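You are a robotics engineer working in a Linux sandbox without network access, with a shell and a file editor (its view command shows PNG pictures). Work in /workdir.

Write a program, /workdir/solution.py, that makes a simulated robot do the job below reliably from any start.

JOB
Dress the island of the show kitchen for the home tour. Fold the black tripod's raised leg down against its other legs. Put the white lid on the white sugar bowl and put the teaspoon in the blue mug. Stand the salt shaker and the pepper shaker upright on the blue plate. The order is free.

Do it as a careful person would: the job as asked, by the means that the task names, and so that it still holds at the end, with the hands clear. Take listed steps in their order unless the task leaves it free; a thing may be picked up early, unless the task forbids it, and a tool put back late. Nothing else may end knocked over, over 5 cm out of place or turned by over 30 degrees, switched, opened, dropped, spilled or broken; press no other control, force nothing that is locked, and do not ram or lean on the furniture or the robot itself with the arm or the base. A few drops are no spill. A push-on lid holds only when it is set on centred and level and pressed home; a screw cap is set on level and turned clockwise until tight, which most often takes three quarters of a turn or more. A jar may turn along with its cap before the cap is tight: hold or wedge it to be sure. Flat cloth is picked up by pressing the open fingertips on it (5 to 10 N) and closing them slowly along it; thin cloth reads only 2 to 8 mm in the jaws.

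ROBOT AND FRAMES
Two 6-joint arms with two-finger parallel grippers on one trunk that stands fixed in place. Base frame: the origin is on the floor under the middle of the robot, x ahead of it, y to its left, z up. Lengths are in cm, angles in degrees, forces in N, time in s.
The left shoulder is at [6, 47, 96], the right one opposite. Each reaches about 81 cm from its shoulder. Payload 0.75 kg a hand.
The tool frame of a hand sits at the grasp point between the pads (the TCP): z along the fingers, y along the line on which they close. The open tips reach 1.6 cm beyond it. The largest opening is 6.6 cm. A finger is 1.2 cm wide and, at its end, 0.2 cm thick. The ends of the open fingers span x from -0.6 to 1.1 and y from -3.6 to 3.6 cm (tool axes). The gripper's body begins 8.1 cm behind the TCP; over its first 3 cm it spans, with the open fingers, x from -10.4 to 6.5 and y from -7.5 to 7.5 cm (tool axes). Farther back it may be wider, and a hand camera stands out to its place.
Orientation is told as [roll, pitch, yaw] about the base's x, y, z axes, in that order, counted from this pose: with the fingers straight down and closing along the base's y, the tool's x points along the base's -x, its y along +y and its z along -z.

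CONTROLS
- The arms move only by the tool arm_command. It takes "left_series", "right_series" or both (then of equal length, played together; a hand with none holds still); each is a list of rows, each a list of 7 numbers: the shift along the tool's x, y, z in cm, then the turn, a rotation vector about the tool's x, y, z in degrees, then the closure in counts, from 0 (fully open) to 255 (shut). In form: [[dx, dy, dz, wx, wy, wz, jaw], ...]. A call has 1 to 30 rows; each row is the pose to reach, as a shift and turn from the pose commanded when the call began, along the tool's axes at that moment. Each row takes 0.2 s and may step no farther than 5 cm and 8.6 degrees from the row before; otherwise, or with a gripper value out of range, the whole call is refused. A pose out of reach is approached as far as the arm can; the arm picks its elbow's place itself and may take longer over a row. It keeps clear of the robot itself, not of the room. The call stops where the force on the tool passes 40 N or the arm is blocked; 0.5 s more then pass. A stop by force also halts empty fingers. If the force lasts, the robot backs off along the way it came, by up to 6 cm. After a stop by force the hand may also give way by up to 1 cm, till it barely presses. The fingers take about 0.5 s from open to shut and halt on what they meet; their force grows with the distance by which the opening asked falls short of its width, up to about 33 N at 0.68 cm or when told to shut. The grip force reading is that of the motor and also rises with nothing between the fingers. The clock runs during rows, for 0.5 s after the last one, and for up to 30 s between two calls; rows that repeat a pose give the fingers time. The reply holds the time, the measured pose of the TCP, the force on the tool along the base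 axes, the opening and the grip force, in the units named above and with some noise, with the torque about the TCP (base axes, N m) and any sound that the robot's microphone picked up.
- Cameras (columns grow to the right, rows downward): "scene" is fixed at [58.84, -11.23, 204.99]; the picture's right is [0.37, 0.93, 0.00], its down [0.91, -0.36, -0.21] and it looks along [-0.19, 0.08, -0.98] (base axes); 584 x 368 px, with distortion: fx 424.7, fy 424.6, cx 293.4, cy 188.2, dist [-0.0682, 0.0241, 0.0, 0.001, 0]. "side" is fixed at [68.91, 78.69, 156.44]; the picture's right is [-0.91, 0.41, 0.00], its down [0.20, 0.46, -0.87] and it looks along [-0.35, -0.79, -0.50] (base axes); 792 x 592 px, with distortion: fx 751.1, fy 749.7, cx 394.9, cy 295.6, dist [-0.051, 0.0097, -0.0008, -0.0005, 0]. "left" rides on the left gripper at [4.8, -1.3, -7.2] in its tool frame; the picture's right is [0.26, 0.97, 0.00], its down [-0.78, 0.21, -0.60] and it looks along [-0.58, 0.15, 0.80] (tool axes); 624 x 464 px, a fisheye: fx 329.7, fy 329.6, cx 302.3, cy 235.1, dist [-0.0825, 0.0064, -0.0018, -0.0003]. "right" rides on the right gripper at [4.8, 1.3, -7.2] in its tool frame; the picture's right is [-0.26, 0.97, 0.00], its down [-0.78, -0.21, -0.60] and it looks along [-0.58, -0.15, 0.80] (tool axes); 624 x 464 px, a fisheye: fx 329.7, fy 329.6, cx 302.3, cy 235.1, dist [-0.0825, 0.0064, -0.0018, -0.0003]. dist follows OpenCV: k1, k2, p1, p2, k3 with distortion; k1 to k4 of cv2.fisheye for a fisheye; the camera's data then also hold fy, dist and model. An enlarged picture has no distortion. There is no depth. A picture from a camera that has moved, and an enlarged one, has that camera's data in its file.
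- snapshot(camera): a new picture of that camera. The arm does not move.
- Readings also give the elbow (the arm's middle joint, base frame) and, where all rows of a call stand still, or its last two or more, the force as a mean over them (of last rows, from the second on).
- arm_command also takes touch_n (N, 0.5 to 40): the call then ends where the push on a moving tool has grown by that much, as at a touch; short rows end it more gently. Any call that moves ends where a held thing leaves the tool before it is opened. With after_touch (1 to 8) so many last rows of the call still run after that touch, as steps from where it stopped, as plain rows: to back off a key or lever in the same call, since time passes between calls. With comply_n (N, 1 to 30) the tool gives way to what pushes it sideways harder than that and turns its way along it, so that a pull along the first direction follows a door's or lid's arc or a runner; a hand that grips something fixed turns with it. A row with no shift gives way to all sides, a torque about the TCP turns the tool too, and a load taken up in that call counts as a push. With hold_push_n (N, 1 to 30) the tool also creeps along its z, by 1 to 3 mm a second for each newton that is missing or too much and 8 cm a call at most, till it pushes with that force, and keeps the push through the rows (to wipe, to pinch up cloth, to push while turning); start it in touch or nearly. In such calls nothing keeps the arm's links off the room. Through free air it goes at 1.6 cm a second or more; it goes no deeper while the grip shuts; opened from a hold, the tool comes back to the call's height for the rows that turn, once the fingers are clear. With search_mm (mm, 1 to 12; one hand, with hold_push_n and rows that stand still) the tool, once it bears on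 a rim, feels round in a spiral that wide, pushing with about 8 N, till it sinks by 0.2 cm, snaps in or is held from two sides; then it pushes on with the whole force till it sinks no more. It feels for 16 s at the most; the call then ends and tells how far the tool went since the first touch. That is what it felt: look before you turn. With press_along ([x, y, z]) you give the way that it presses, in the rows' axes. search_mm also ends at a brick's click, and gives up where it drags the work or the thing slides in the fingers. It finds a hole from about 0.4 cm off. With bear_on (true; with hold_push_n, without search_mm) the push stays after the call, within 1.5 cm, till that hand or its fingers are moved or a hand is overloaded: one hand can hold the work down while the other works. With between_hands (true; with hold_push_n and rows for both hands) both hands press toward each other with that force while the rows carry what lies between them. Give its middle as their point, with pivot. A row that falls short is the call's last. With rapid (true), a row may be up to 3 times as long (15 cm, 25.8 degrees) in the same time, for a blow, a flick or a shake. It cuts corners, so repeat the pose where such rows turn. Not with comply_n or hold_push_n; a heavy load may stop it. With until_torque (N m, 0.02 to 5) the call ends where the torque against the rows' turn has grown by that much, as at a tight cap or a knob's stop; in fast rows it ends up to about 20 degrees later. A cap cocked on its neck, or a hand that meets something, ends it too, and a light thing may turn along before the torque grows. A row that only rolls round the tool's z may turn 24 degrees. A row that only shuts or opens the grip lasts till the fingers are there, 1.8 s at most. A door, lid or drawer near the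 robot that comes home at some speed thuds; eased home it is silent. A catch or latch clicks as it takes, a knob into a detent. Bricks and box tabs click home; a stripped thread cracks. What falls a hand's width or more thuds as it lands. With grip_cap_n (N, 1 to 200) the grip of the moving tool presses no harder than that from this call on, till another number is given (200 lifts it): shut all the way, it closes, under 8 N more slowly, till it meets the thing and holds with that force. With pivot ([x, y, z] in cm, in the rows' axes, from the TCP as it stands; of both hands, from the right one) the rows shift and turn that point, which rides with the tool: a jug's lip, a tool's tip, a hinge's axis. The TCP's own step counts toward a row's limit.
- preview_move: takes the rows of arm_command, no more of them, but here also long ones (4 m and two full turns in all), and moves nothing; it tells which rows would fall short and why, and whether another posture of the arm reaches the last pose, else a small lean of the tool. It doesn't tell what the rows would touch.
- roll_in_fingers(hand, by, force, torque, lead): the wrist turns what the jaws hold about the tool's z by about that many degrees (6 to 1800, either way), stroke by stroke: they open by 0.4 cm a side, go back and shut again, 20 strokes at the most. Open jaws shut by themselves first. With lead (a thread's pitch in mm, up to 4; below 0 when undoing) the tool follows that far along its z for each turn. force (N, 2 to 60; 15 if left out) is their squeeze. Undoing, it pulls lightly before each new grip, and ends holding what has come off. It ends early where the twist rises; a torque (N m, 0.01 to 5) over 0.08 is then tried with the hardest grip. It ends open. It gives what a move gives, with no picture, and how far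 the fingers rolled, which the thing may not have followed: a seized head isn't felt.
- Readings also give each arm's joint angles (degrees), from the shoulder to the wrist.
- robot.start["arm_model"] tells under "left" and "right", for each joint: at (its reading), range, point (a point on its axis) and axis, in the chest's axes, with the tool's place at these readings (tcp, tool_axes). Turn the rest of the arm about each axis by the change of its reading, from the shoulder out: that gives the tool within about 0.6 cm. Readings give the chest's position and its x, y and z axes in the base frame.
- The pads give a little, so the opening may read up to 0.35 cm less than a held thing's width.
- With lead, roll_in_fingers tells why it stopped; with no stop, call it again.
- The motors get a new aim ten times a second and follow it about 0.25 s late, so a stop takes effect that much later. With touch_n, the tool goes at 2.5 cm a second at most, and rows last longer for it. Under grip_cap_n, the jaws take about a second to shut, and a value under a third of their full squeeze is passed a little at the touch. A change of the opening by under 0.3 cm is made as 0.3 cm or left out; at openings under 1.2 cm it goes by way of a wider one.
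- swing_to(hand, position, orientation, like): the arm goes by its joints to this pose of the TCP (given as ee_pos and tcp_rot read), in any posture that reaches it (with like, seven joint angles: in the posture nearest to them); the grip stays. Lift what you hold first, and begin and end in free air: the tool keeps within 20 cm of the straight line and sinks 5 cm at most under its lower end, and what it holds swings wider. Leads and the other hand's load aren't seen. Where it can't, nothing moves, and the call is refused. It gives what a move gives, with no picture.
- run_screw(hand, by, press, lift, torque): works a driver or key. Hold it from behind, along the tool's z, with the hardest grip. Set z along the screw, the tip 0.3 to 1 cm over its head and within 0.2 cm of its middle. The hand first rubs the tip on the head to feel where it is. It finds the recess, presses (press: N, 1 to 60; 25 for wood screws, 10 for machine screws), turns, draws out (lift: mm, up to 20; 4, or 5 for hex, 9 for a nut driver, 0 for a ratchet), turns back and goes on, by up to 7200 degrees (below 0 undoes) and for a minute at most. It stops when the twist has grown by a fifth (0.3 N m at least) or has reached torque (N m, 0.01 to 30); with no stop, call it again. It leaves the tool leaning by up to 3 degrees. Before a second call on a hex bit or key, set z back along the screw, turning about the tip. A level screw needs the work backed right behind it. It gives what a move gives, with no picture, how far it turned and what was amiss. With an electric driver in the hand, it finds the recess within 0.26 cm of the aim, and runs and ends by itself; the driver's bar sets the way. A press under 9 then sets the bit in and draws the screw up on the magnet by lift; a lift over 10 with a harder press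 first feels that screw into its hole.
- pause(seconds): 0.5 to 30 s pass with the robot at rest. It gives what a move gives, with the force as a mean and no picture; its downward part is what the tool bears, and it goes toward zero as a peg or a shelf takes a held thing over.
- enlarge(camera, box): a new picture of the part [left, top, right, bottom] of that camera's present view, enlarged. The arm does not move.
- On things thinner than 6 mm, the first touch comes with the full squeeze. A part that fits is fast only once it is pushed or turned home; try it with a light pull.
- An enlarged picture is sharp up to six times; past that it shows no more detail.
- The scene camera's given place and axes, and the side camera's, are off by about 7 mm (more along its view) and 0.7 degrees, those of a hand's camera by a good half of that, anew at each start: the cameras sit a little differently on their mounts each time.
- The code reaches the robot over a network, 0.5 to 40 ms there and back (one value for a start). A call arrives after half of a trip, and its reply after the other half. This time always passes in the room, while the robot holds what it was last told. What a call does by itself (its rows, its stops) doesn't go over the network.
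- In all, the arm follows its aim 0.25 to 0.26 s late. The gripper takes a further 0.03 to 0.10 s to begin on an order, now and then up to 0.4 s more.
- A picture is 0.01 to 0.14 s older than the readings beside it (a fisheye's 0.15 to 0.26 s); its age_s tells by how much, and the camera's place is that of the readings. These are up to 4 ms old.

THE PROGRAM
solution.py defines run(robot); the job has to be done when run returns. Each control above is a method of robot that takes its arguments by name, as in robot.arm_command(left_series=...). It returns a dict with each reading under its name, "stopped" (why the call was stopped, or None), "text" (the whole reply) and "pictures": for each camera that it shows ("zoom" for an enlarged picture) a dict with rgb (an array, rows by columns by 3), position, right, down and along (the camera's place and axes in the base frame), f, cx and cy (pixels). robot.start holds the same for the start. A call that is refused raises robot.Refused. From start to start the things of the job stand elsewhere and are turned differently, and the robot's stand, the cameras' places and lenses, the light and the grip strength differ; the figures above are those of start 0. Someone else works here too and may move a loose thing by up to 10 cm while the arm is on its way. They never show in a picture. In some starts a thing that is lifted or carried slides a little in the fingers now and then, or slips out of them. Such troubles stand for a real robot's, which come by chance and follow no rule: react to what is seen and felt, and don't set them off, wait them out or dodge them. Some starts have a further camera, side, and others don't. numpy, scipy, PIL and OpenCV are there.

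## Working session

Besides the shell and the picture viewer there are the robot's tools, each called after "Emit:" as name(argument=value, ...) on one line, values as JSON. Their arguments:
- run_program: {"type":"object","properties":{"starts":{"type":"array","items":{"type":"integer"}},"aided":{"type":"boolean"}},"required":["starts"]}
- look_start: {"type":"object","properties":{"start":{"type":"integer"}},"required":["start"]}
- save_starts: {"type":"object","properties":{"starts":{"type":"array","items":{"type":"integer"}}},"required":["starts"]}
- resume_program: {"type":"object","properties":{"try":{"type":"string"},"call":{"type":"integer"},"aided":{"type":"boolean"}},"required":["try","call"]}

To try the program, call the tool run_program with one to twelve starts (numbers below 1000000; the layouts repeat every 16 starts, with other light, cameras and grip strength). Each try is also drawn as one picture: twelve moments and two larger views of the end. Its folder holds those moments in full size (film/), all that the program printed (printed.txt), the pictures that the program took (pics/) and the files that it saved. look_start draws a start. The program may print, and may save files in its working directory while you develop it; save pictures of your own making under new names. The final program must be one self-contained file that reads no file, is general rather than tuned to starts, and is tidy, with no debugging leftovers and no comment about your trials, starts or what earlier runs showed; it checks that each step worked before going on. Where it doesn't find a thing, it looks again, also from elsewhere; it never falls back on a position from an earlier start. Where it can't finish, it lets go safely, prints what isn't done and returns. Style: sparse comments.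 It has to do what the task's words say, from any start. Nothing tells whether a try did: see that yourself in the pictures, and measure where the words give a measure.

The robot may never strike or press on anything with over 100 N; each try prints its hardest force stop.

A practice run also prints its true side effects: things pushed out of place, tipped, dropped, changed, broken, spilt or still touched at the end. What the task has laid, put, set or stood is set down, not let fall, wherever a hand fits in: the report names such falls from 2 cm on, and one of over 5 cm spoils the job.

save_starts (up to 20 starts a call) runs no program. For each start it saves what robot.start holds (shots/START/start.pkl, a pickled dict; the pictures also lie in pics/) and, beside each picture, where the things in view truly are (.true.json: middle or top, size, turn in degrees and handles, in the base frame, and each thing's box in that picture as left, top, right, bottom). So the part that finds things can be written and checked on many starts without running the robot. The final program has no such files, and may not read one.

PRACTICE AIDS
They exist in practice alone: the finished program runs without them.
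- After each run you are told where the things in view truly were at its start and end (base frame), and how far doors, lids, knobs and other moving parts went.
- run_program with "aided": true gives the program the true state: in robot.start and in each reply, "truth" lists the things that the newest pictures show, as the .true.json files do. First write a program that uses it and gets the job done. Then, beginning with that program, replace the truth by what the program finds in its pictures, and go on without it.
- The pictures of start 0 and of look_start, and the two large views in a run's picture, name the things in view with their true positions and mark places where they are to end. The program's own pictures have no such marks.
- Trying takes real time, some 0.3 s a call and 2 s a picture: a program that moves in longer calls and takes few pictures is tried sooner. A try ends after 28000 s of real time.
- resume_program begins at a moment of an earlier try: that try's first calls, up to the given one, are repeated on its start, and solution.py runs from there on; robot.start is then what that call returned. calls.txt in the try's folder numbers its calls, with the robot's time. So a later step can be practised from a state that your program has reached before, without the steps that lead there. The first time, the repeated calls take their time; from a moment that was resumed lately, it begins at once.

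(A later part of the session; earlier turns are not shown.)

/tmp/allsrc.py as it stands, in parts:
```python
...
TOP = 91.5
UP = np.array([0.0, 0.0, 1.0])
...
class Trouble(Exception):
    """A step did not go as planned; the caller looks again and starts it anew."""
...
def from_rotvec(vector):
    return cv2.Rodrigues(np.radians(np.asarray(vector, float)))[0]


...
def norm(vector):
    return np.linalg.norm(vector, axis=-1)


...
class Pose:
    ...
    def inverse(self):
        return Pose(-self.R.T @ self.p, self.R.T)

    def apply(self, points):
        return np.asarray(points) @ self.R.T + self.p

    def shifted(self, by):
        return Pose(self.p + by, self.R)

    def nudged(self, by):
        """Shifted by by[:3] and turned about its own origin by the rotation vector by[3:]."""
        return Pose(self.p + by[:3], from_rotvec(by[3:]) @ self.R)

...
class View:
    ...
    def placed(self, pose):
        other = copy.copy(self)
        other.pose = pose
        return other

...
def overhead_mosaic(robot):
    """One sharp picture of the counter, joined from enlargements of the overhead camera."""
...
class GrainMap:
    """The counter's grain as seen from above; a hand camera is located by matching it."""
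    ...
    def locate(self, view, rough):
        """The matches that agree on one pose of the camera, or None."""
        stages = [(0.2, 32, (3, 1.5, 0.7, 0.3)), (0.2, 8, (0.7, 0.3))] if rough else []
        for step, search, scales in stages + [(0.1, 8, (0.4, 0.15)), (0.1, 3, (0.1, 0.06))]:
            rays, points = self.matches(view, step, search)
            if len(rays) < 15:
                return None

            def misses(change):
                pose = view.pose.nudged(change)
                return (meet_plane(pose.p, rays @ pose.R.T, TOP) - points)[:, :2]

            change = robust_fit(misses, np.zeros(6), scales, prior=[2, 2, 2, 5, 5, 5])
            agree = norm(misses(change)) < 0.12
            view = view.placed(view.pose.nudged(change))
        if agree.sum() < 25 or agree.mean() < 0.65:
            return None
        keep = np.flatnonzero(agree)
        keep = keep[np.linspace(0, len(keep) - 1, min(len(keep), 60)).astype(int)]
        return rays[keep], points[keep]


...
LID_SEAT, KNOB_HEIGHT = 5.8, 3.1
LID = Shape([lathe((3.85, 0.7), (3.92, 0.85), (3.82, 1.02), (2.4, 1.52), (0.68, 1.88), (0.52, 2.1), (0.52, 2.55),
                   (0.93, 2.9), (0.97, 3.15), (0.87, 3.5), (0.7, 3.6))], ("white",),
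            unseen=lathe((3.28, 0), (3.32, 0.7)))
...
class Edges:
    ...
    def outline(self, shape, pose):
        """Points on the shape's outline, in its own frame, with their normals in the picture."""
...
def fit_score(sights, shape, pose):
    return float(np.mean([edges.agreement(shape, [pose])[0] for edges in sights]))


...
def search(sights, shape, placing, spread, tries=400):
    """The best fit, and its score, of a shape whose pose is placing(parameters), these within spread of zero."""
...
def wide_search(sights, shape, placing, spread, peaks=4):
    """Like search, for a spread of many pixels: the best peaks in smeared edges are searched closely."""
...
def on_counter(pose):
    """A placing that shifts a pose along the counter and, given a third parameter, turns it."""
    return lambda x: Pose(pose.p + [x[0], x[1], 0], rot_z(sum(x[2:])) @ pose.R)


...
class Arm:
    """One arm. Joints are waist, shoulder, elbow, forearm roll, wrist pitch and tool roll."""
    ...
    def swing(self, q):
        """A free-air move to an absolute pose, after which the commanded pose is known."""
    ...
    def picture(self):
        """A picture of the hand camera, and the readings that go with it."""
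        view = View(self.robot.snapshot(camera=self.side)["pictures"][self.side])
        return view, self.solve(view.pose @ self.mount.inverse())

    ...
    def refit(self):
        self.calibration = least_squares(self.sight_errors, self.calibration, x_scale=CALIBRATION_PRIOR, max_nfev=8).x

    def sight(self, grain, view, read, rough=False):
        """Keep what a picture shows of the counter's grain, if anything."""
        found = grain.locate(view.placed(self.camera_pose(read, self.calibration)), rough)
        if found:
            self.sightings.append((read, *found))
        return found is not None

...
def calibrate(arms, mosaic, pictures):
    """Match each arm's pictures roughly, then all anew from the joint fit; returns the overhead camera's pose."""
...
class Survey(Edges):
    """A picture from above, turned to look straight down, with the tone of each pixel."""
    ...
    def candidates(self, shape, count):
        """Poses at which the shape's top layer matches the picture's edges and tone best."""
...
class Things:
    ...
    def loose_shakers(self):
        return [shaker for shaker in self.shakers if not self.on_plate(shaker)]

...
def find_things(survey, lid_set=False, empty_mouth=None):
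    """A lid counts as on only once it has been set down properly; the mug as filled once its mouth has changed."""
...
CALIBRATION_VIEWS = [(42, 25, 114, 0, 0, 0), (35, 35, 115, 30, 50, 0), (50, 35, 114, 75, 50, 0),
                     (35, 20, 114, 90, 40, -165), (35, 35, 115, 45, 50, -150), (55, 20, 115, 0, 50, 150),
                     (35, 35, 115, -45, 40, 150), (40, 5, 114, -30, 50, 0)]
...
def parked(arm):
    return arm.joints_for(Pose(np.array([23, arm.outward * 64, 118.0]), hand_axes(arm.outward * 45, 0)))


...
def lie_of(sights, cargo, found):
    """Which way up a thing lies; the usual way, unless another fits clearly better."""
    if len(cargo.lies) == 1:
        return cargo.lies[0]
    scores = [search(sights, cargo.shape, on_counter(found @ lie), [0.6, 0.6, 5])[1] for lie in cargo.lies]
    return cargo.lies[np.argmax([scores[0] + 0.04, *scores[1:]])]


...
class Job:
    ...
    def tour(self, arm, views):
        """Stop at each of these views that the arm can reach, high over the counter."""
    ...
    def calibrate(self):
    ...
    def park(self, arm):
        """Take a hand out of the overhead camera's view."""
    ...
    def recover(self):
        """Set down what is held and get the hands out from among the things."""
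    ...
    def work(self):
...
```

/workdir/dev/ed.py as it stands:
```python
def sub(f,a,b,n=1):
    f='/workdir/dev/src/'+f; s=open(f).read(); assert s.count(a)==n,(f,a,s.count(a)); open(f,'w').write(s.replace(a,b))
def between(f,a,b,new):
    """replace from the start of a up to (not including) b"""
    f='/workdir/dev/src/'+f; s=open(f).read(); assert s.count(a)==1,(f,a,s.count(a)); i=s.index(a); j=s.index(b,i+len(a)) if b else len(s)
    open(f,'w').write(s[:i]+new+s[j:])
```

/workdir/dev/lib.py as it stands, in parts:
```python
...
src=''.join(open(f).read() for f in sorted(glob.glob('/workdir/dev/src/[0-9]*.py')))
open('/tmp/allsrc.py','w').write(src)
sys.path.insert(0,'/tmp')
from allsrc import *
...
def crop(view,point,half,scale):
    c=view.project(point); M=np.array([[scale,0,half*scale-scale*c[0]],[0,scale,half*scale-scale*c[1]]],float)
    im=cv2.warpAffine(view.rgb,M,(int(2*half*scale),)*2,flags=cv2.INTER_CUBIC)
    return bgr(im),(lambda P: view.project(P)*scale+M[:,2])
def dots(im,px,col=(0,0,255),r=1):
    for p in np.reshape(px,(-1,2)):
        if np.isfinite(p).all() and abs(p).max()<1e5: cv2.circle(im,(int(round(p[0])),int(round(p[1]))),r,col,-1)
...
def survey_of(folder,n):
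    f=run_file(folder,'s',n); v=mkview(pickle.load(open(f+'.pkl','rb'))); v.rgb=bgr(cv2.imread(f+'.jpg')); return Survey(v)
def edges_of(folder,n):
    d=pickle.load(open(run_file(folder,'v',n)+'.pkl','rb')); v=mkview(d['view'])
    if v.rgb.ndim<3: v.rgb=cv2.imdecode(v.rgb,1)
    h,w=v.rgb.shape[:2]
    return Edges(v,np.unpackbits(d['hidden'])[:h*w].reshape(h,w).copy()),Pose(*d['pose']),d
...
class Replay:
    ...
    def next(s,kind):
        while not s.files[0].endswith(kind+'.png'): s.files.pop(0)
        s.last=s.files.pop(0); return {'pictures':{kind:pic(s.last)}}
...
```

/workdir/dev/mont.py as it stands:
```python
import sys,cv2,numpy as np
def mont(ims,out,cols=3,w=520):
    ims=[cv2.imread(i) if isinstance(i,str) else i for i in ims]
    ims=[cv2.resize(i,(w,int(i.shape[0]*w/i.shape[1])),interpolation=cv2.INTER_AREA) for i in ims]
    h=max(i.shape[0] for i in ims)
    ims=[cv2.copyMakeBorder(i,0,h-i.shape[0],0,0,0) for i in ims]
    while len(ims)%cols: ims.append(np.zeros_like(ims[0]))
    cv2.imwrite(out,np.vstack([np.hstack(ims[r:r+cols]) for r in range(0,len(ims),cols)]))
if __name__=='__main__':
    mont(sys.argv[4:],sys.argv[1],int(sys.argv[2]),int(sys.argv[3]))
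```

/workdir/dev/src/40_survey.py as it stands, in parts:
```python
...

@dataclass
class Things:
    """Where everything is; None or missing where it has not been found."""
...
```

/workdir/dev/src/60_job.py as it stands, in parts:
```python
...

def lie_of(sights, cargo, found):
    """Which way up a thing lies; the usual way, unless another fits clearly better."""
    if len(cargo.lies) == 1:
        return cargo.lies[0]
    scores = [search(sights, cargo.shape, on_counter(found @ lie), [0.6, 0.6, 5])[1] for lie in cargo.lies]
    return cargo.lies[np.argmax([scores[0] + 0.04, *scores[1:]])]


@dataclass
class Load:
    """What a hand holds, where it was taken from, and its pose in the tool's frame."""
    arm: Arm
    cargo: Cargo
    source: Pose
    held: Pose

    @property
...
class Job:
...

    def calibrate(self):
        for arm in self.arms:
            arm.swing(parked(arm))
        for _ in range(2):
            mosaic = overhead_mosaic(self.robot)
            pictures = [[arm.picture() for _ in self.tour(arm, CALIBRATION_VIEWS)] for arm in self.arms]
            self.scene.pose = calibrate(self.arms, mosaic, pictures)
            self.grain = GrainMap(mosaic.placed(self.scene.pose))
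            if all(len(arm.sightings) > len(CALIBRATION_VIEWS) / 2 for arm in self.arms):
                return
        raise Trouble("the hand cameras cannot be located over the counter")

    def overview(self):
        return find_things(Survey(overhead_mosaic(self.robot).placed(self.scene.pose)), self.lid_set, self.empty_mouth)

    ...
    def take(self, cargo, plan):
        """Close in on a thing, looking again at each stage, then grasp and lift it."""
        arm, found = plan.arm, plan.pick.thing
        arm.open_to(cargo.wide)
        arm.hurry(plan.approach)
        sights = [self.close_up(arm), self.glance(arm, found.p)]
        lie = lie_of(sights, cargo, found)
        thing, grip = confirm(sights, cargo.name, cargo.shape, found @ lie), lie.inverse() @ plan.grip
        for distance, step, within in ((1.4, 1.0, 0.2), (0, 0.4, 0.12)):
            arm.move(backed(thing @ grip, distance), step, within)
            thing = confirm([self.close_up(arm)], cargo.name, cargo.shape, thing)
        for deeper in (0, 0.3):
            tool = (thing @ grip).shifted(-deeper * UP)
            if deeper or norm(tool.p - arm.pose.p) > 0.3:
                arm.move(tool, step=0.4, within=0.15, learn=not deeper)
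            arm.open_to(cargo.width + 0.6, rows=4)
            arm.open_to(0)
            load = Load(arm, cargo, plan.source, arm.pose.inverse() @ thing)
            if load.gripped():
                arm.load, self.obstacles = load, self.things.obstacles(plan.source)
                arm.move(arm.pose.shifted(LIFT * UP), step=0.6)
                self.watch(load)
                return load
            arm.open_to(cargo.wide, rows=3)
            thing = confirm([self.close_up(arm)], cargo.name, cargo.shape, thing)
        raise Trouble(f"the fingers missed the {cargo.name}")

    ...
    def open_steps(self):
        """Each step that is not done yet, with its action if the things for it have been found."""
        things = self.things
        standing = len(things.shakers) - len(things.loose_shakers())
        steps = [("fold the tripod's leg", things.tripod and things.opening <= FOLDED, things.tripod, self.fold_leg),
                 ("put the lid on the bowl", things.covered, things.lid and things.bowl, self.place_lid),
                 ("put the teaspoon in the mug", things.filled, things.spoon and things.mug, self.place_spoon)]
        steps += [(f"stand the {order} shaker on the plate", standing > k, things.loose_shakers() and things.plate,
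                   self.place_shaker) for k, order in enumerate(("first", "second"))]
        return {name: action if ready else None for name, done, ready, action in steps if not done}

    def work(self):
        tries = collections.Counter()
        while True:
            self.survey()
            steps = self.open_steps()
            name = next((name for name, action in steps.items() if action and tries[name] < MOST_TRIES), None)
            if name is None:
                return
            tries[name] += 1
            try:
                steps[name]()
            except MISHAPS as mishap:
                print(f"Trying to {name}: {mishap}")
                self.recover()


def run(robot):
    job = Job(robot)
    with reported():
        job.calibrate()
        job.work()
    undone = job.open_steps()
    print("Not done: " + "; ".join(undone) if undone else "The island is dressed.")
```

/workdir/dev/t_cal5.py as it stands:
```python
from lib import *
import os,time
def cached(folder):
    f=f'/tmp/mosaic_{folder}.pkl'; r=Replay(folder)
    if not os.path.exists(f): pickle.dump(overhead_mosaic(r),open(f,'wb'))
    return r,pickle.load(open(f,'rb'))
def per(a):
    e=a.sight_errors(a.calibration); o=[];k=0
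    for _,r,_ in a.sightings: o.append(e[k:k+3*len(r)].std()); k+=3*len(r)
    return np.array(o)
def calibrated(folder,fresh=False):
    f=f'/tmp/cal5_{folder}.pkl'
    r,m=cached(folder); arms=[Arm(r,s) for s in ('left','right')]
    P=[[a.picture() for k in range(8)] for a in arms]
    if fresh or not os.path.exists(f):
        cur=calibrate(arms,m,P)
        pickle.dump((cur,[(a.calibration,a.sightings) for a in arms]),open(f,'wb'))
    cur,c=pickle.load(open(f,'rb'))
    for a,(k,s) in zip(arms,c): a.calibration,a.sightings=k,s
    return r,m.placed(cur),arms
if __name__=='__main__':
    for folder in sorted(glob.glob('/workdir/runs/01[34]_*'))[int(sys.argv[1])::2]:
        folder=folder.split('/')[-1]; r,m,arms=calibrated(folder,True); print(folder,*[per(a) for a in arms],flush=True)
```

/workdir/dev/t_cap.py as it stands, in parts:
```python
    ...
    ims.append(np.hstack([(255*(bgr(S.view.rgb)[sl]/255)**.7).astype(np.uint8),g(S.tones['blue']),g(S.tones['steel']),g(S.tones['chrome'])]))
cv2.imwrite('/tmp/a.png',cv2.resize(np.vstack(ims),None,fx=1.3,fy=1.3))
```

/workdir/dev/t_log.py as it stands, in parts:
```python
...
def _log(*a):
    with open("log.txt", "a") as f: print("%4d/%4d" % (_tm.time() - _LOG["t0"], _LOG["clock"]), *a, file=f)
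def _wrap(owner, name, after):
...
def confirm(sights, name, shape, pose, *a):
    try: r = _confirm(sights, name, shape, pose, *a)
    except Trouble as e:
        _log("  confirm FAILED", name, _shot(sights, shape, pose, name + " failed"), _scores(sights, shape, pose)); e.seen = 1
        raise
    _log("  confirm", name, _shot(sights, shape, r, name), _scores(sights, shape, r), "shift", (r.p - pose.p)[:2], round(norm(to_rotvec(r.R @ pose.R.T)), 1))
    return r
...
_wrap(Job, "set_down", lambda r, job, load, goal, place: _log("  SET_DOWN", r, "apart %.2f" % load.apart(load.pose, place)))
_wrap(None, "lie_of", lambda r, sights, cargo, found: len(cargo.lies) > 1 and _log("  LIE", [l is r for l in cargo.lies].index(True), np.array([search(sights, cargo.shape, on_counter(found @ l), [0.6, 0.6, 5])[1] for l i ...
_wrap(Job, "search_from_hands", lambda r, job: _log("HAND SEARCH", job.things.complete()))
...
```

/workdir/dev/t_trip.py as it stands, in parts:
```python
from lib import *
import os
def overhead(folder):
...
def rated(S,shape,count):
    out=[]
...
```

```bash
cd /workdir/dev; cat > t_cal6.py <<'E'
from t_cal5 import *
import allsrc,inspect,textwrap
src=textwrap.dedent(inspect.getsource(GrainMap.locate)).replace("    if agree.sum() < 25","    COUNT.append((int(agree.sum()),round(agree.mean(),2)))\n    if agree.sum() < 25")
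allsrc.COUNT=COUNT=[]
ns={}; exec(src,vars(allsrc),ns); GrainMap.locate=ns['locate']
for folder in sorted(glob.glob('/workdir/runs/01[3467]_*'))[int(sys.argv[1])::2]:
    folder=folder.split('/')[-1]
    r,m=cached(folder); arms=[Arm(r,s) for s in ('left','right')]
    P=[[a.picture() for k in range(8)] for a in arms]
    grain=GrainMap(m)
    for arm,pics in zip(arms,P):
        o=[]
        for view,read in pics:
            COUNT.clear(); ok=arm.sight(grain,view,read,True); o.append('%3d/%2d%s'%(COUNT[0][0],COUNT[0][1]*99,'' if ok else 'x') if COUNT else '   -  ')
            if ok: arm.refit()
        print(folder,arm.side[0],*o,per(arm).round(1),flush=True)
E
(OMP_NUM_THREADS=1 python t_cal6.py 0 > /tmp/c0.txt 2>&1 &  OMP_NUM_THREADS=1 python t_cal6.py 1 > /tmp/c1.txt 2>&1; wait); sort /tmp/c0.txt /tmp/c1.txt
```

```text
    ^^
    from lib import *
    from t_cal5 import *
    np.set_printoptions(precision=2,suppress=True,linewidth=170)
  File "/workdir/dev/lib.py", line 10, in <module>
  File "/workdir/dev/t_cal5.py", line 1, in <module>
  File "/workdir/dev/t_cal6.py", line 1, in <module>
013_start16 l 354/97 139/95 131/96 238/92 347/93 320/94 360/96  12/47x [0.4 0.4 0.4 0.6 1.2 0.8 0.6]
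013_start16 r 212/88  65/95  53/94 194/84 210/84 304/93 202/89  77/92 [0.5 0.4 0.3 0.4 0.5 0.5 0.4 0.4]
014_start17 l 345/95 108/95 139/94 205/90 356/95 327/93 309/95 121/93 [0.4 0.6 0.9 0.5 0.9 0.6 0.6 0.5]
014_start17 r 223/83  90/99  96/96 251/88 287/90 240/80 228/88 127/92 [0.7 0.7 1.2 0.6 1.  0.7 1.6 0.8]
014_start19 l 296/95  35/91  73/91 235/90 312/92 317/95 283/94   8/49x [0.5 0.4 0.4 0.6 1.  0.5 0.5]
014_start19 r 177/92  15/51x  12/37x 199/92 298/95 250/86 258/92  18/46x [0.5 0.7 0.9 0.5 0.7]
014_start21 l 312/95 118/94  96/93 220/93 401/96 328/95 374/96  47/86 [0.3 0.3 0.3 0.4 0.3 0.3 0.2 0.3]
014_start21 r 225/87  87/96  70/95 270/92 247/90 301/93 115/85  34/96 [0.6 0.3 0.4 0.4 0.4 0.4 0.7 0.4]
014_start23 l 288/91  13/42x 110/96 200/91 267/90 262/91 199/87 102/83 [0.4 0.6 0.7 0.9 0.7 0.7 0.6]
014_start23 r 235/90  13/38x  12/37x 143/92 283/93 199/85 236/90  19/45x [0.6 1.1 2.6 1.6 1.1]
014_start26 l 371/96  21/87x 118/96 186/88 345/91 307/96 265/91 105/95 [0.4 0.4 0.6 0.6 0.4 0.8 0.5]
014_start26 r 228/91  10/27x  20/70x 203/90 269/91 294/92 221/90 102/90 [0.5 0.5 0.4 0.7 0.7 0.3]
014_start28 l 221/83  88/95  51/97 188/85 224/90 242/87 234/92 104/91 [0.8 1.1 0.9 0.6 0.5 0.7 1.  0.7]
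014_start28 r 222/86  80/93  10/37x 266/92 320/95 163/84 280/94  19/36x [0.6 0.7 0.6 0.8 0.8 0.7]
016_start1 l 355/94 110/94 146/96 221/88 354/95 325/94 301/94 126/94 [0.3 0.4 0.5 0.3 0.5 0.4 0.4 0.4]
016_start1 r 205/81  16/33x  90/94 237/88 288/93 263/90 234/95  99/93 [0.5 0.5 0.4 0.6 0.5 0.8 0.5]
016_start4 l 205/90 106/89  92/94 167/92  85/65 256/93 182/91  11/49x [0.6 0.4 0.3 0.6 0.8 0.6 0.5]
016_start4 r 213/86  16/47x  58/94 137/84 206/87 248/89 168/91  11/49x [0.3 0.3 0.5 0.6 0.7 0.8]
017_start30 l 335/92  56/88 155/98 191/87 346/96 336/94 284/94 114/94 [0.4 0.7 0.7 0.4 0.5 0.5 0.6 0.9]
017_start30 r 191/88  21/48x  52/95 198/90 228/94 240/91 210/94  80/83 [0.5 0.6 0.6 0.7 0.9 0.9 0.6]
017_start32 l 377/97 141/94 146/96 268/95 372/94 354/94 341/86  25/43x [0.4 0.3 0.6 0.5 0.8 0.3 0.4]
017_start32 r 216/86  61/87  11/51x 198/85 211/87 303/95 174/76  97/94 [0.6 0.4 0.9 0.7 0.7 0.7 0.5]
017_start34 l 273/90  69/90  97/97 136/84 242/85 206/91 227/91 102/93 [0.4 0.6 0.5 0.6 0.9 0.5 0.7 0.6]
017_start34 r 238/82  80/92  40/88 201/87 240/87 195/84 209/91  83/92 [0.5 0.3 0.4 0.6 0.3 0.5 0.5 0.4]
017_start36 l 323/94 146/94 118/92 167/88 236/93 294/95 309/94   7/26x [0.8 0.5 0.4 0.6 0.5 0.7 0.8]
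017_start36 r 213/88  14/44x  53/86 138/77 202/81 240/90 143/80  12/54x [0.5 0.4 0.4 0.5 0.4 0.4]
017_start38 l 339/94  86/96 176/98 205/89 335/94 341/95 271/91 153/96 [0.3 0.3 0.2 0.4 0.4 0.4 0.5 0.3]
017_start38 r 233/89 100/96  32/90 234/87 286/93 233/93 237/89 126/92 [0.4 0.3 0.4 0.4 0.4 0.5 0.4 0.3]
017_start40 l 236/96  31/90  85/93 150/90 234/94 311/96 206/89  89/98 [0.4 1.1 0.3 0.7 0.4 0.4 0.5 0.5]
017_start40 r 226/90  60/91  91/91 218/89 274/92 279/90 194/83  93/93 [0.5 0.7 0.8 0.6 0.6 0.6 0.8 0.6]
NameError: name 'np' is not defined
Traceback (most recent call last):
```

```bash
cd /workdir/dev; sed -i "s#f='/workdir/dev/src/'+f;#f='/workdir/dev/src/'+f.removesuffix('.py')+'.py';#" ed.py
python - <<'E'
s=open('/workdir/dev/lib.py').read()
s=s.replace("""open('/tmp/allsrc.py','w').write(src)
""","""import os
open(f'/tmp/allsrc{os.getpid()}.tmp','w').write(src); os.replace(f'/tmp/allsrc{os.getpid()}.tmp','/tmp/allsrc.py')
""")
open('/workdir/dev/lib.py','w').write(s)
E
python /tmp/e.py && python - <<'E'
import sys; sys.path.insert(0,'/workdir/dev')
from ed import *
sub('10_geometry','if agree.sum() < 25 or agree.mean() < 0.65:','if agree.sum() < (70 if rough else 25) or agree.mean() < 0.65:')
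E
sed -i "s#01\[34\]_\*#01[3467]_*#" t_cal5.py
(OMP_NUM_THREADS=1 python t_cal5.py 0 > /tmp/c0.txt 2>&1 &  OMP_NUM_THREADS=1 python t_cal5.py 1 > /tmp/c1.txt 2>&1; wait); sort /tmp/c0.txt /tmp/c1.txt
```

```text
013_start16 [0.36 0.22 0.25 0.36 0.27 0.24 0.31 0.39] [0.42 0.32 0.24 0.4  0.37 0.33 0.33 0.33]
013_start24 [0.58 0.29 0.43 0.46 0.27 0.36 0.53 0.56] [0.35 0.28 0.39 0.42 0.3  0.35 0.35 0.23]
014_start17 [0.2  0.18 0.23 0.3  0.21 0.22 0.24 0.25] [0.41 0.22 0.31 0.34 0.31 0.32 0.37 0.3 ]
014_start18 [0.35 0.24 0.36 0.49 0.22 0.26 0.39 0.44] [0.46 0.25 0.32 0.42 0.33 0.34 0.28 0.24]
014_start19 [0.39 0.31 0.49 0.54 0.3  0.3  0.45 0.55] [0.35 0.31 0.37 0.35 0.27 0.34 0.36 0.29]
014_start20 [0.74 0.48 0.46 0.65 0.47 0.52 0.63 0.89] [0.34 0.24 0.31 0.36 0.29 0.3  0.26 0.35]
014_start21 [0.18 0.22 0.23 0.28 0.18 0.25 0.3  0.28] [0.49 0.23 0.26 0.29 0.37 0.22 0.34 0.25]
014_start22 [0.24 0.2  0.17 0.4  0.26 0.19 0.27 0.23] [0.34 0.26 0.23 0.24 0.33 0.3  0.31 0.25]
014_start23 [0.35 0.29 0.24 0.39 0.26 0.28 0.31 0.39] [0.55 0.33 0.39 0.47 0.52 0.45 0.35 0.31]
014_start25 [0.32 0.3  0.24 0.38 0.38 0.22 0.29 0.31] [0.28 0.34 0.26 0.36 0.26 0.3  0.29 0.25]
014_start26 [0.4  0.37 0.35 0.42 0.3  0.26 0.48 0.55] [0.34 0.28 0.27 0.33 0.32 0.32 0.35 0.24]
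014_start27 [0.27 0.28 0.25 0.31 0.29 0.25 0.39 0.21] [0.49 0.35 0.54 0.48 0.37 0.35 0.43 0.53]
014_start28 [0.39 0.32 0.31 0.27 0.29 0.22 0.33 0.27] [0.27 0.4  0.39 0.25 0.26 0.39 0.25 0.31]
014_start29 [0.29 0.29 0.24 0.24 0.28 0.33 0.27 0.21] [0.4  0.3  0.26 0.41 0.38 0.38 0.4  0.43]
016_start1 [0.22 0.2  0.21 0.28 0.19 0.23 0.23 0.24] [0.38 0.17 0.3  0.34 0.27 0.36 0.37 0.34]
016_start14 [0.46 0.36 0.32 0.39 0.29 0.27 0.46 0.61] [0.36 0.33 0.45 0.28 0.33 0.39 0.43]
016_start4 [0.7  0.35 0.44 0.68 0.36 0.5  0.54 0.79] [0.38 0.28 0.27 0.28 0.36 0.33 0.37 0.34]
016_start6 [0.33 0.22 0.22 0.32 0.28 0.22 0.29 0.2 ] [0.25 0.21 0.27 0.35 0.33 0.25 0.26 0.22]
017_start30 [0.46 0.32 0.37 0.4  0.27 0.33 0.43 0.59] [0.35 0.3  0.5  0.25 0.33 0.4  0.36]
017_start31 [0.27 0.24 0.17 0.26 0.21 0.28 0.22 0.29] [0.42 0.28 0.28 0.29 0.23 0.25 0.29 0.26]
017_start32 [0.24 0.24 0.33 0.26 0.24 0.22 0.3  0.29] [0.46 0.32 0.39 0.35 0.27 0.25 0.38 0.37]
017_start33 [0.28 0.2  0.25 0.3  0.26 0.22 0.31 0.24] [0.47 0.35 0.39 0.35 0.29 0.32 0.35 0.33]
017_start34 [0.32 0.33 0.3  0.34 0.29 0.22 0.32 0.43] [0.41 0.24 0.36 0.42 0.43 0.47 0.28 0.28]
017_start35 [0.49 0.26 0.49 0.52 0.35 0.35 0.54 0.6 ] [0.39 0.3  0.35 0.29 0.27 0.35 0.31 0.32]
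017_start36 [0.78 0.61 0.46 0.67 0.45 0.5  0.68 0.75] [0.37 0.31 0.26 0.3  0.27 0.34 0.36 0.26]
017_start37 [0.26 0.24 0.28 0.31 0.22 0.29 0.25 0.26] [0.4  0.23 0.27 0.32 0.47 0.25 0.31 0.26]
017_start38 [0.27 0.22 0.17 0.34 0.23 0.23 0.27 0.21] [0.32 0.21 0.22 0.27 0.2  0.29 0.26 0.32]
017_start39 [0.48 0.28 0.38 0.33 0.29 0.28 0.35 0.41] [0.4  0.36 0.25 0.41 0.46 0.4  0.22 0.32]
017_start40 [0.47 0.39 0.45 0.51 0.35 0.33 0.45 0.53] [0.37 0.26 0.34 0.39 0.37 0.37 0.36 0.27]
017_start41 [0.4  0.53 0.34 0.53 0.5  0.32 0.32 0.25] [0.36 0.29 0.3  0.2  0.34 0.29 0.36 0.21]
```

```bash
cd /workdir/runs; for d in 017_start34 016_start6 016_start14 015_start18; do echo == $d; grep -v "follow\|jaw" $d/log.txt | awk '/PLAN lid/{p=1} /PLAN teaspoon/{p=0} p' | sed "s/'tripod.*'lid'/'lid'/; s/'mug'.*//" | cut -c1-190 | head -44; done
```

```text
== 017_start34
 677/ 245 PLAN lid bowl ('right', np.float64(5.4), 60)
 699/ 280   confirm lid #5,6 [0.69 0.96] shift [0.09 0.02] 0.0
 707/ 283   confirm lid #7 [0.72] shift [ 0.04 -0.02] 0.0
 714/ 286   confirm lid #8 [0.68] shift [-0.09 -0.01] 0.0
 730/ 291   held lid #9,10 [-0.    0.95] -> [0.73 0.97] moved [ 0.02 -0.02 -0.39] turn 0.0 at [ 56.96 -12.55  92.86] axis [-0.   -0.01  1.  ] gap 1.84
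 730/ 291 DELIVER [ 72.   -12.02  97.55] 4.1 17
 773/ 316   held lid #11,12 [0.04 0.2 ] -> [0.69 0.63] moved [ 0.11  0.13 -0.78] turn 1.4 at [ 72.21 -11.9   99.33] axis [-0.06 -0.03  1.  ] gap 1.82
 773/ 316   SET_DOWN False apart 1.79
 773/ 316 DELIVER [ 72.   -12.02  97.55] 4.5 3
 792/ 320   held lid #13,14 [0.7  0.68] -> [0.74 0.97] moved [-0.16 -0.15  0.04] turn 0.0 at [ 71.94 -11.92 100.41] axis [-0.06 -0.04  1.  ] gap 1.82
 795/ 320   confirm bowl #15,16 [0.76 0.9 ] shift [-0.15 -0.01] 0.0
 809/ 334 TROUBLE in command the right arm stopped: stopped in row 5 (right hand): the held thing left the tool; the commanded pose is now the measured one
 950/ 360 SURVEY #17 {'lid': [71.83, -11.96], 'bowl': [71.83, -11.99], 'covered': False, 
 952/ 360 PLAN lid bowl ('right', np.float64(6.5), 64)
 976/ 397   confirm lid #18,19 [0.13 0.78] shift [-0.18  0.04] 0.0
 984/ 404   confirm FAILED lid #20 [0.1]
1130/ 421 SURVEY #21 {'lid': [71.83, -11.96], 'bowl': [71.83, -11.99], 'covered': False, 
1132/ 421 PLAN lid bowl ('right', np.float64(6.5), 64)
1158/ 457   confirm lid #22,23 [0.16 0.78] shift [-0.12  0.01] 0.0
1168/ 466   confirm FAILED lid #24 [0.1]
1291/ 483 SURVEY #25 {'lid': [71.83, -11.96], 'bowl': [71.83, -11.99], 'covered': False, 
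1292/ 483 PLAN lid bowl ('right', np.float64(6.5), 64)
1319/ 519   confirm lid #26,27 [0.3  0.78] shift [-0.19  0.04] 0.0
1327/ 525   confirm FAILED lid #28 [-0.04]
1470/ 542 SURVEY #29 {'lid': [71.83, -11.96], 'bowl': [71.83, -11.99], 'covered': False, 
1471/ 542 PLAN lid bowl ('right', np.float64(6.5), 64)
1499/ 579   confirm lid #30,31 [0.23 0.79] shift [-0.11  0.03] 0.0
1509/ 585   confirm lid #32 [0.27] shift [-0.08 -0.17] 0.0
1527/ 602   confirm lid #33 [0.33] shift [-0.09 -0.09] 0.0
1548/ 607   held lid #34,35 [0.31 0.41] -> [0.82 0.94] moved [ 0.26  0.21 -0.34] turn 0.0 at [ 71.84 -12.06  99.04] axis [-0.  0.  1.] gap 1.84
1549/ 607 DELIVER [ 71.83 -11.99  97.3 ] 2.3 3
1566/ 612   held lid #36,37 [0.78 0.95] -> [0.81 0.96] moved [-0.03 -0.04  0.  ] turn 0.0 at [ 71.72 -11.97  99.61] axis [-0.    0.01  1.  ] gap 1.84
1569/ 612   confirm bowl #38,39 [0.66 0.87] shift [ 0.01 -0.04] 0.0
1584/ 617   held lid #40,41 [0.78 0.93] -> [0.79 0.94] moved [ 0.04  0.03 -0.02] turn 0.0 at [ 71.75 -11.88  98.38] axis [ 0.01 -0.01  1.  ] gap 1.84
1587/ 617   confirm bowl #42,43 [0.78 0.81] shift [-0.06 -0.1 ] 0.0
1606/ 626   held lid #44,45 [0.68 0.74] -> [0.78 0.82] moved [ 0.05 -0.02  0.02] turn 0.0 at [ 71.95 -12.09  97.27] axis [-0.  0.  1.] gap 1.84
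1608/ 626   confirm bowl #46,47 [0.74 0.94] shift [ 0.13 -0.02] 0.0
1608/ 626   SET_DOWN True apart 0.16
1747/ 654 SURVEY #48 {'lid': None, 'bowl': [71.89, -12.01], 'covered': np.True_, 
== 016_start6
 320/ 228 PLAN lid bowl ('right', np.float64(0.8), 54)
 340/ 259   confirm lid #5,6 [0.92 0.97] shift [ 0.   -0.01] 0.0
 344/ 262   confirm lid #7 [0.83] shift [-0.04  0.05] 0.0
 349/ 265   confirm lid #8 [0.71] shift [-0.01  0.08] 0.0
 358/ 270   held lid #9,10 [0.67 0.9 ] -> [0.79 0.91] moved [-0.09 -0.05  0.06] turn 0.0 at [ 34.62 -11.01  93.16] axis [-0.    0.01  1.  ] gap 1.81
 358/ 270 DELIVER [ 64.65 -13.81  97.9 ] 0.0 25
 371/ 278   held lid #11,12 [0.06 0.31] -> [0.65 0.8 ] moved [-0.1  -0.08 -0.54] turn 2.7 at [ 64.38 -13.94  99.46] axis [-0.03 -0.02  1.  ] gap 1.81
 371/ 278   SET_DOWN False apart 1.61
 372/ 278 DELIVER [ 64.65 -13.81  97.9 ] 0.0 6
 383/ 283   held lid #13,14 [0.71 0.87] -> [0.73 0.88] moved [ 0.03  0.05 -0.04] turn 0.0 at [ 64.86 -13.95 100.14] axis [ 0. -0.  1.] gap 1.81
 384/ 283   confirm bowl #15,16 [0.84 0.9 ] shift [-0.   0.1] 0.0
 398/ 292   held lid #17,18 [0.58 0.83] -> [0.67 0.86] moved [ 0.03 -0.05  0.  ] turn 0.0 at [ 64.59 -13.91  98.88] axis [0.01 0.   1.  ] gap 1.81
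 399/ 292   confirm bowl #19,20 [0.83 0.94] shift [-0.06  0.03] 0.0
 417/ 303   held lid #21,22 [0.63 0.79] -> [0.62 0.83] moved [ 0.04 -0.01 -0.02] turn 0.0 at [ 64.75 -13.85  98.09] axis [-0.01  0.    1.  ] gap 1.81
 418/ 303   confirm bowl #23,24 [0.91 0.91] shift [-0.02  0.06] 0.0
 418/ 303   SET_DOWN True apart 0.22
 474/ 321 SURVEY #25 {'lid': [64.9, -14.21], 'bowl': [64.28, -14.42], 'covered': np.False_, 
 474/ 321 PLAN lid bowl ('right', np.float64(0.9), 54)
 502/ 355   confirm lid #26,27 [0.22 0.62] shift [-0.12  0.22] 0.0
 507/ 360   confirm lid #28 [0.37] shift [-0.3  -0.14] 0.0
 514/ 364   confirm lid #29 [0.32] shift [-0.17  0.22] 0.0
 527/ 372   held lid #30,31 [0.14 0.37] -> [0.6  0.56] moved [ 0.15 -0.03  0.37] turn 6.3 at [ 64.27 -13.81  99.23] axis [-0.09 -0.03  1.  ] gap 1.81
 527/ 372 DELIVER [ 64.28 -14.42  97.3 ] 0.7 6
 537/ 377   held lid #32,33 [0.53 0.62] -> [0.57 0.85] moved [-0.14  0.07  0.15] turn 0.0 at [ 64.04 -14.4   99.89] axis [-0.  0.  1.] gap 1.81
 538/ 377   confirm bowl #34,35 [0.93 0.94] shift [0.02 0.07] 0.0
 550/ 383   held lid #36,37 [0.43 0.77] -> [0.65 0.86] moved [-0.16 -0.06 -0.01] turn 4.6 at [ 64.19 -14.56  98.35] axis [0.07 0.04 1.  ] gap 1.81
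 550/ 383   confirm bowl #38,39 [0.9  0.92] shift [0.01 0.06] 0.0
 566/ 395   held lid #40,41 [0.52 0.56] -> [0.52 0.56] moved [0.07 0.01 0.  ] turn 0.0 at [ 64.46 -14.36  97.37] axis [-0. -0.  1.] gap 1.81
 567/ 395   confirm bowl #42,43 [0.81 0.88] shift [0.04 0.06] 0.0
 567/ 395   SET_DOWN True apart 0.20
 620/ 411 SURVEY #44 {'lid': None, 'bowl': [64.33, -14.41], 'covered': np.True_, 
 620/ 411 SABOTAGE spoon
== 016_start14
 310/ 233 PLAN lid bowl ('right', np.float64(0.2), 45)
 331/ 263   confirm lid #5,6 [0.85 0.98] shift [0. 0.] 0.0
 336/ 268   confirm lid #7 [0.82] shift [-0.07  0.  ] 0.0
 342/ 273   confirm lid #8 [0.86] shift [-0.   -0.01] 0.0
 353/ 278   held lid #9,10 [0.88 0.93] -> [0.87 0.96] moved [ 0.03 -0.01  0.  ] turn 0.0 at [ 43.32 -11.55  93.15] axis [ 0. -0.  1.] gap 1.88
 353/ 278 DELIVER [ 58.31 -12.27  97.9 ] 0.1 18
 366/ 285   held lid #11,12 [0.73 0.71] -> [0.79 0.74] moved [ 0.02 -0.01  0.05] turn 0.0 at [ 58.25 -12.28 101.35] axis [-0.01 -0.01  1.  ] gap 1.88
 366/ 285   confirm bowl #13,14 [0.83 0.93] shift [0.06 0.02] 0.0
 380/ 293   held lid #15,16 [0.79 0.69] -> [0.84 0.67] moved [-0.03  0.02 -0.  ] turn 0.0 at [ 58.35 -12.24  99.01] axis [-0.    0.01  1.  ] gap 1.88
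 381/ 293   confirm bowl #17,18 [0.83 0.95] shift [0.06 0.04] 0.0
 397/ 303   held lid #19,20 [0.86 0.71] -> [0.86 0.71] moved [-0.   -0.   -0.01] turn 0.0 at [ 58.38 -12.33  98.14] axis [-0.01  0.    1.  ] gap 1.88
 397/ 303   confirm bowl #21,22 [0.8  0.96] shift [0.07 0.07] 0.0
 397/ 303   SET_DOWN True apart 0.25
 455/ 321 SURVEY #23 {'lid': None, 'bowl': [58.08, -12.78], 'covered': np.True_, 
 455/ 321 SABOTAGE spoon
== 015_start18grep: 015_start18/log.txt: No such file or directory
```

```bash
cd /workdir/dev; grep -l "" ../runs/01[3-7]*/log.txt | while read f; do grep -v "follow\|jaw" $f | awk -v f=$f '/SURVEY/{s=$0} /PLAN lid/{n++; if(n>1) p=1} p&&/confirm.*lid/{print f, $0; p=0}'; done | cut -c1-160
cat > t_lid5.py <<'E'
from lib import *
import time
ims=[]
for folder,a,b in [x.split(':') for x in sys.argv[1:]]:
    (e1,p,d),(e2,_,_)=edges_of(folder,int(a)),edges_of(folder,int(b)); sights=[e1,e2]
    knob=KNOB_HEIGHT*UP
    def placing(x): return p.shifted(x[:3])@Pose(knob,from_rotvec([*x[3:],0]))@Pose(-knob)
    for nm,fn in (('search',lambda:search(sights,LID,placing,[.8,.8,.6,15,15],tries=1500)),('wide',lambda:wide_search(sights,LID,placing,[1,1,.7,18,18]))):
        t=time.time(); x,s=fn(); q=placing(x)
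        print(folder,a,nm,x,'%.2f'%s,np.array([fit_score([e],LID,q) for e in sights]),'z %.2f'%q.p[2],'%.1fs'%(time.time()-t))
    im,pr=crop(e1.view,q.apply([0,0,1.5]),110,1.6); dots(im,pr(q.apply(e1.outline(LID,q)[0][::3]))); ims.append(im)
cv2.imwrite('/tmp/a.png',np.hstack(ims))
E
python t_lid5.py 017_start34:18:19 017_start34:26:27 016_start6:26:27
```

```text
../runs/016_start1/log.txt  477/ 347   confirm lid #24,25 [0.31 0.71] shift [-0.04  0.36] 0.0
../runs/016_start1/log.txt  581/ 421   confirm lid #31,32 [0.27 0.71] shift [-0.23  0.09] 0.0
../runs/016_start4/log.txt  466/ 373   confirm lid #24,25 [0.44 0.74] shift [-0.19  0.02] 0.0
../runs/016_start6/log.txt  502/ 355   confirm lid #26,27 [0.22 0.62] shift [-0.12  0.22] 0.0
../runs/017_start34/log.txt  976/ 397   confirm lid #18,19 [0.13 0.78] shift [-0.18  0.04] 0.0
../runs/017_start34/log.txt 1158/ 457   confirm lid #22,23 [0.16 0.78] shift [-0.12  0.01] 0.0
../runs/017_start34/log.txt 1319/ 519   confirm lid #26,27 [0.3  0.78] shift [-0.19  0.04] 0.0
../runs/017_start34/log.txt 1499/ 579   confirm lid #30,31 [0.23 0.79] shift [-0.11  0.03] 0.0
../runs/017_start35/log.txt 1095/ 386   confirm lid #11,12 [-0.02  0.98] shift [0. 0.] 0.0
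../runs/017_start35/log.txt 1266/ 440   confirm lid #15,16 [0.01 0.98] shift [ 0.01 -0.05] 0.0
../runs/017_start35/log.txt 1396/ 493   confirm lid #19,20 [0.   0.98] shift [-0.01 -0.03] 0.0
../runs/017_start35/log.txt 1561/ 549   confirm lid #23,24 [0.01 0.98] shift [-0.01 -0.02] 0.0
017_start34 18 search [ 0.39 -0.   -0.35  0.92  3.4 ] 0.67 [0.5  0.83] z 97.26 0.9s
017_start34 18 wide [ 0.26 -0.06 -0.41  0.61  0.62] 0.68 [0.55 0.8 ] z 97.19 1.6s
017_start34 26 search [ 0.4  -0.03 -0.35  1.22  3.18] 0.68 [0.53 0.82] z 97.25 0.9s
017_start34 26 wide [ 0.26 -0.05 -0.38  0.52  0.73] 0.70 [0.59 0.8 ] z 97.22 1.5s
016_start6 26 search [ -0.51  -0.31   0.22   5.37 -10.79] 0.69 [0.61 0.76] z 97.89 0.8s
016_start6 26 wide [ -0.53  -0.32   0.23   5.5  -10.98] 0.68 [0.61 0.74] z 97.90 1.2s
```

```bash
cd /workdir/dev; python t_lid5.py 017_start34:22:23 016_start1:24:25 016_start1:31:32 016_start4:24:25 016_start6:26:27
```

```text
017_start34 22 search [ 0.32  0.03 -0.33  0.87  3.35] 0.65 [0.47 0.84] z 97.27 0.8s
017_start34 22 wide [ 0.23 -0.04 -0.41  0.88  0.79] 0.67 [0.55 0.8 ] z 97.19 1.4s
016_start1 24 search [ -0.48  -0.57   0.14   6.04 -10.3 ] 0.90 [0.86 0.95] z 97.81 1.0s
016_start1 24 wide [ -0.45  -0.56   0.12   6.04 -10.12] 0.91 [0.87 0.94] z 97.79 1.5s
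016_start1 31 search [-0.43 -0.39  0.17  4.32 -8.56] 0.88 [0.82 0.94] z 97.81 1.0s
016_start1 31 wide [-0.43 -0.39  0.17  4.33 -8.67] 0.87 [0.81 0.94] z 97.81 1.5s
016_start4 24 search [ 0.   -0.03  0.04  5.64 -5.13] 0.69 [0.53 0.84] z 97.67 1.0s
016_start4 24 wide [-0.17 -0.12  0.26  7.78 -7.84] 0.76 [0.63 0.89] z 97.92 1.5s
016_start6 26 search [ -0.51  -0.31   0.22   5.37 -10.79] 0.69 [0.61 0.76] z 97.89 0.9s
016_start6 26 wide [ -0.53  -0.32   0.23   5.5  -10.98] 0.68 [0.61 0.74] z 97.90 1.5s
```

View /tmp/a.png

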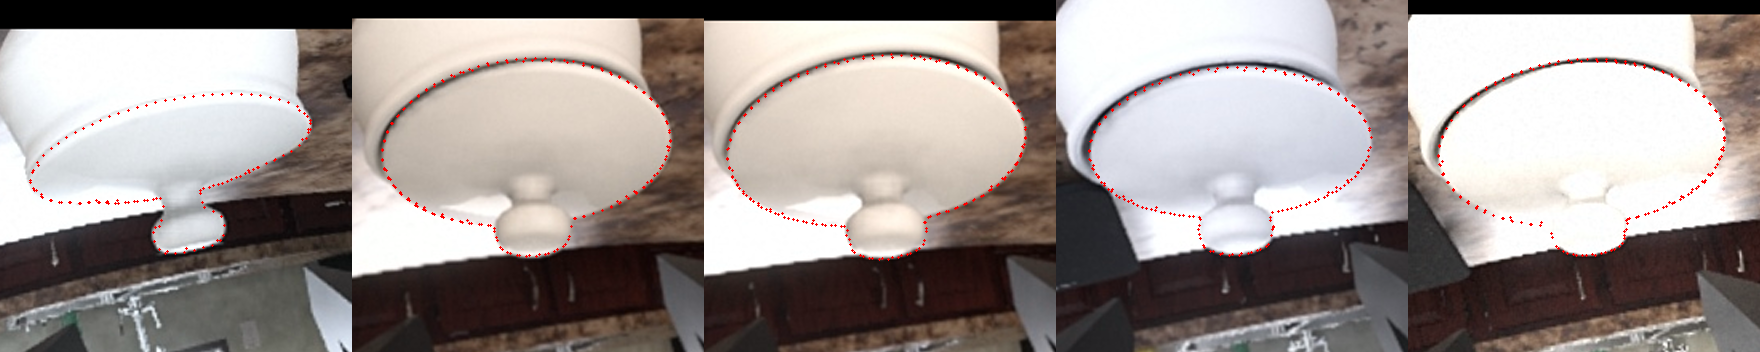

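```bash
cd /workdir/dev; python - <<'E'
import sys; sys.path.insert(0,'/workdir/dev')
from ed import *
f='60_job'
between(f,'def lie_of(','@dataclass\nclass Load','''def lie_of(sights, cargo, found):
    """The pose of a thing on the counter; it lies the usual way up unless another fits clearly better."""
    poses = [found @ lie for lie in cargo.lies]
    scores = [search(sights, cargo.shape, on_counter(pose), [0.6, 0.6, 5])[1] for pose in poses]
    return poses[np.argmax([scores[0] + 0.04, *scores[1:]])]


def perch_of(sights, cargo, found):
    """The pose of a thing that rests on another one, where it may be tipped."""
    def placing(x):
        return found.nudged(np.r_[x, 0])

    return placing(wide_search(sights, cargo.shape, placing, [1, 1, 0.7, 18, 18])[0])


''')
sub(f,'''        lie = lie_of(sights, cargo, found)
        thing, grip = confirm(sights, cargo.name, cargo.shape, found @ lie), lie.inverse() @ plan.grip
''','''        tool, perched = found @ plan.grip, found.p[2] > TOP + 0.1
        thing = (perch_of if perched else lie_of)(sights, cargo, found)
        grip = thing.inverse() @ (Pose(thing.apply(plan.grip.p), tool.R) if perched else tool)
        thing = confirm(sights, cargo.name, cargo.shape, thing)
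''')
between(f,'    def calibrate(self):','    def overview','''    def calibrate(self):
        for arm in self.arms:
            self.park(arm)
        for enough in (6, 5):
            mosaic = overhead_mosaic(self.robot)
            pictures = [[arm.picture() for _ in self.tour(arm, CALIBRATION_VIEWS)] for arm in self.arms]
            self.scene.pose = calibrate(self.arms, mosaic, pictures)
            self.grain = GrainMap(mosaic.placed(self.scene.pose))
            if all(len(arm.sightings) >= enough for arm in self.arms):
                return
        raise Trouble("the hand cameras cannot be located over the counter")

''')
sub(f,'''        steps += [(f"stand the {order} shaker on the plate", standing > k, things.loose_shakers() and things.plate,
''','''        steps += [(f"stand the {order} shaker on the plate", standing > k, len(things.shakers) == 2 and things.plate,
''')
sub(f,'''        tries = collections.Counter()
        while True:
''','''        for arm in self.arms:
            arm.swing(parked(arm))
        self.calibrate()
        tries = collections.Counter()
        while True:
''')
sub(f,'''                self.recover()

''','''                self.recover()
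                if tries[name] == 3:
                    self.calibrate()

''')
sub(f,'''        job.calibrate()
        job.work()''','''        job.work()''')
s=open('t_log.py').read()
i=s.index('_wrap(None, "lie_of"'); j=s.index('\n',i)
s=s[:i]+'''_wrap(None, "lie_of", lambda r, sights, cargo, found: len(cargo.lies) > 1 and _log("  LIE", r.R[2, 2] > 0, np.array([search(sights, cargo.shape, on_counter(found @ l), [0.6, 0.6, 5])[1] for l in cargo.lies])))
_wrap(None, "perch_of", lambda r, sights, cargo, found: _log("  PERCH", r.p, r.R[:, 2]))'''+s[j:]
open('t_log.py','w').write(s)
E
sed -i 's/def placing(x): return p.shifted.*/def placing(x): return p.nudged(np.r_[x,0])/; s/(.search.,lambda:search(sights,LID,placing,\[.8,.8,.6,15,15\],tries=1500)),//; s/\[1,1,.7,18,18\]))):/[1,1,.7,18,18])),):/' t_lid5.py;  python t_lid5.py 017_start34:18:19 017_start34:22:23 016_start1:24:25 016_start1:31:32 016_start4:24:25 016_start6:26:27
```

```text
017_start34 18 wide [ 0.19 -0.06 -0.38 -0.15  0.48] 0.67 [0.55 0.79] z 97.22 1.5s
017_start34 22 wide [ 0.15 -0.03 -0.39  0.13  0.85] 0.68 [0.56 0.8 ] z 97.21 1.4s
016_start1 24 wide [-0.15 -0.01  0.21 10.28 -5.76] 0.91 [0.87 0.94] z 97.81 1.5s
016_start1 31 wide [-0.16  0.02  0.2   7.58 -4.11] 0.88 [0.83 0.94] z 97.80 1.3s
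016_start4 24 wide [ 0.16  0.4   0.31  9.21 -6.56] 0.76 [0.64 0.87] z 97.91 1.4s
016_start6 26 wide [ 0.    0.1   0.26  8.65 -8.74] 0.68 [0.6  0.77] z 97.86 1.6s
```

```bash
cd /workdir/dev; cat > t_all.py <<'E'
"""ratings of every shape (accepted, and best rejected) over the logged overhead surveys"""
from t_trip import *
import allsrc,time
REC=[]
def find(self, shape, least, count=8):
    rated = []
    for rank,pose in enumerate(self.candidates(shape, count)):
        x, _ = search([self], shape, on_counter(pose), [0.6, 0.6] if shape.round else [0.8, 0.8, 4], tries=200)
        rated.append((self.rating(shape, on_counter(pose)(x)), on_counter(pose)(x),rank))
    found = [];d=[]
    for rating, pose,rank in sorted(rated, key=lambda entry: -entry[0]):
        if all(norm(pose.p - other[1].p) > 3.5 for other in d): d.append((rating,pose,min(k for r,p,k in rated if norm(p.p-pose.p)<1 and r>.8*rating) if rating>0 else 9))
        if rating > least and all(norm(pose.p - other.p) > 3.5 for other in found): found.append(pose)
    name=next((k for k,v in vars(allsrc).items() if v is shape),'WPLATE')
    REC.append((name,least,[(r,k) for r,p,k in d[:3]]))
    return found
Survey.find=find
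res=[]
for folder in sorted(os.path.basename(f) for f in glob.glob('/workdir/runs/01[3-9]_*'))[int(sys.argv[1])::2]:
    if not os.path.exists(f'/workdir/runs/{folder}/log.txt'): continue
    ns=list(overhead(folder)); 
    for n in sorted({ns[0],ns[min(2,len(ns)-1)],ns[-1]}):
        REC.clear(); t=time.time(); th=find_things(survey_of(folder,n),True)
        res.append((folder,n,list(REC)))
        print(folder,n,'open',th.opening,'cov',bool(th.covered),'sh',len(th.shakers),len(th.loose_shakers()),'%.0fs'%(time.time()-t),flush=True)
        pickle.dump(res,open(f'/tmp/all_{sys.argv[1]}.pkl','wb'))
E
(OMP_NUM_THREADS=1 python t_all.py 0 > /tmp/c0.txt 2>&1 &  OMP_NUM_THREADS=1 python t_all.py 1 > /tmp/c1.txt 2>&1; wait); sort /tmp/c0.txt /tmp/c1.txt
```

```text
Still running in the background as job /tmp/bash_jobs.1000/aea34260fb75 (pid 7010).
```

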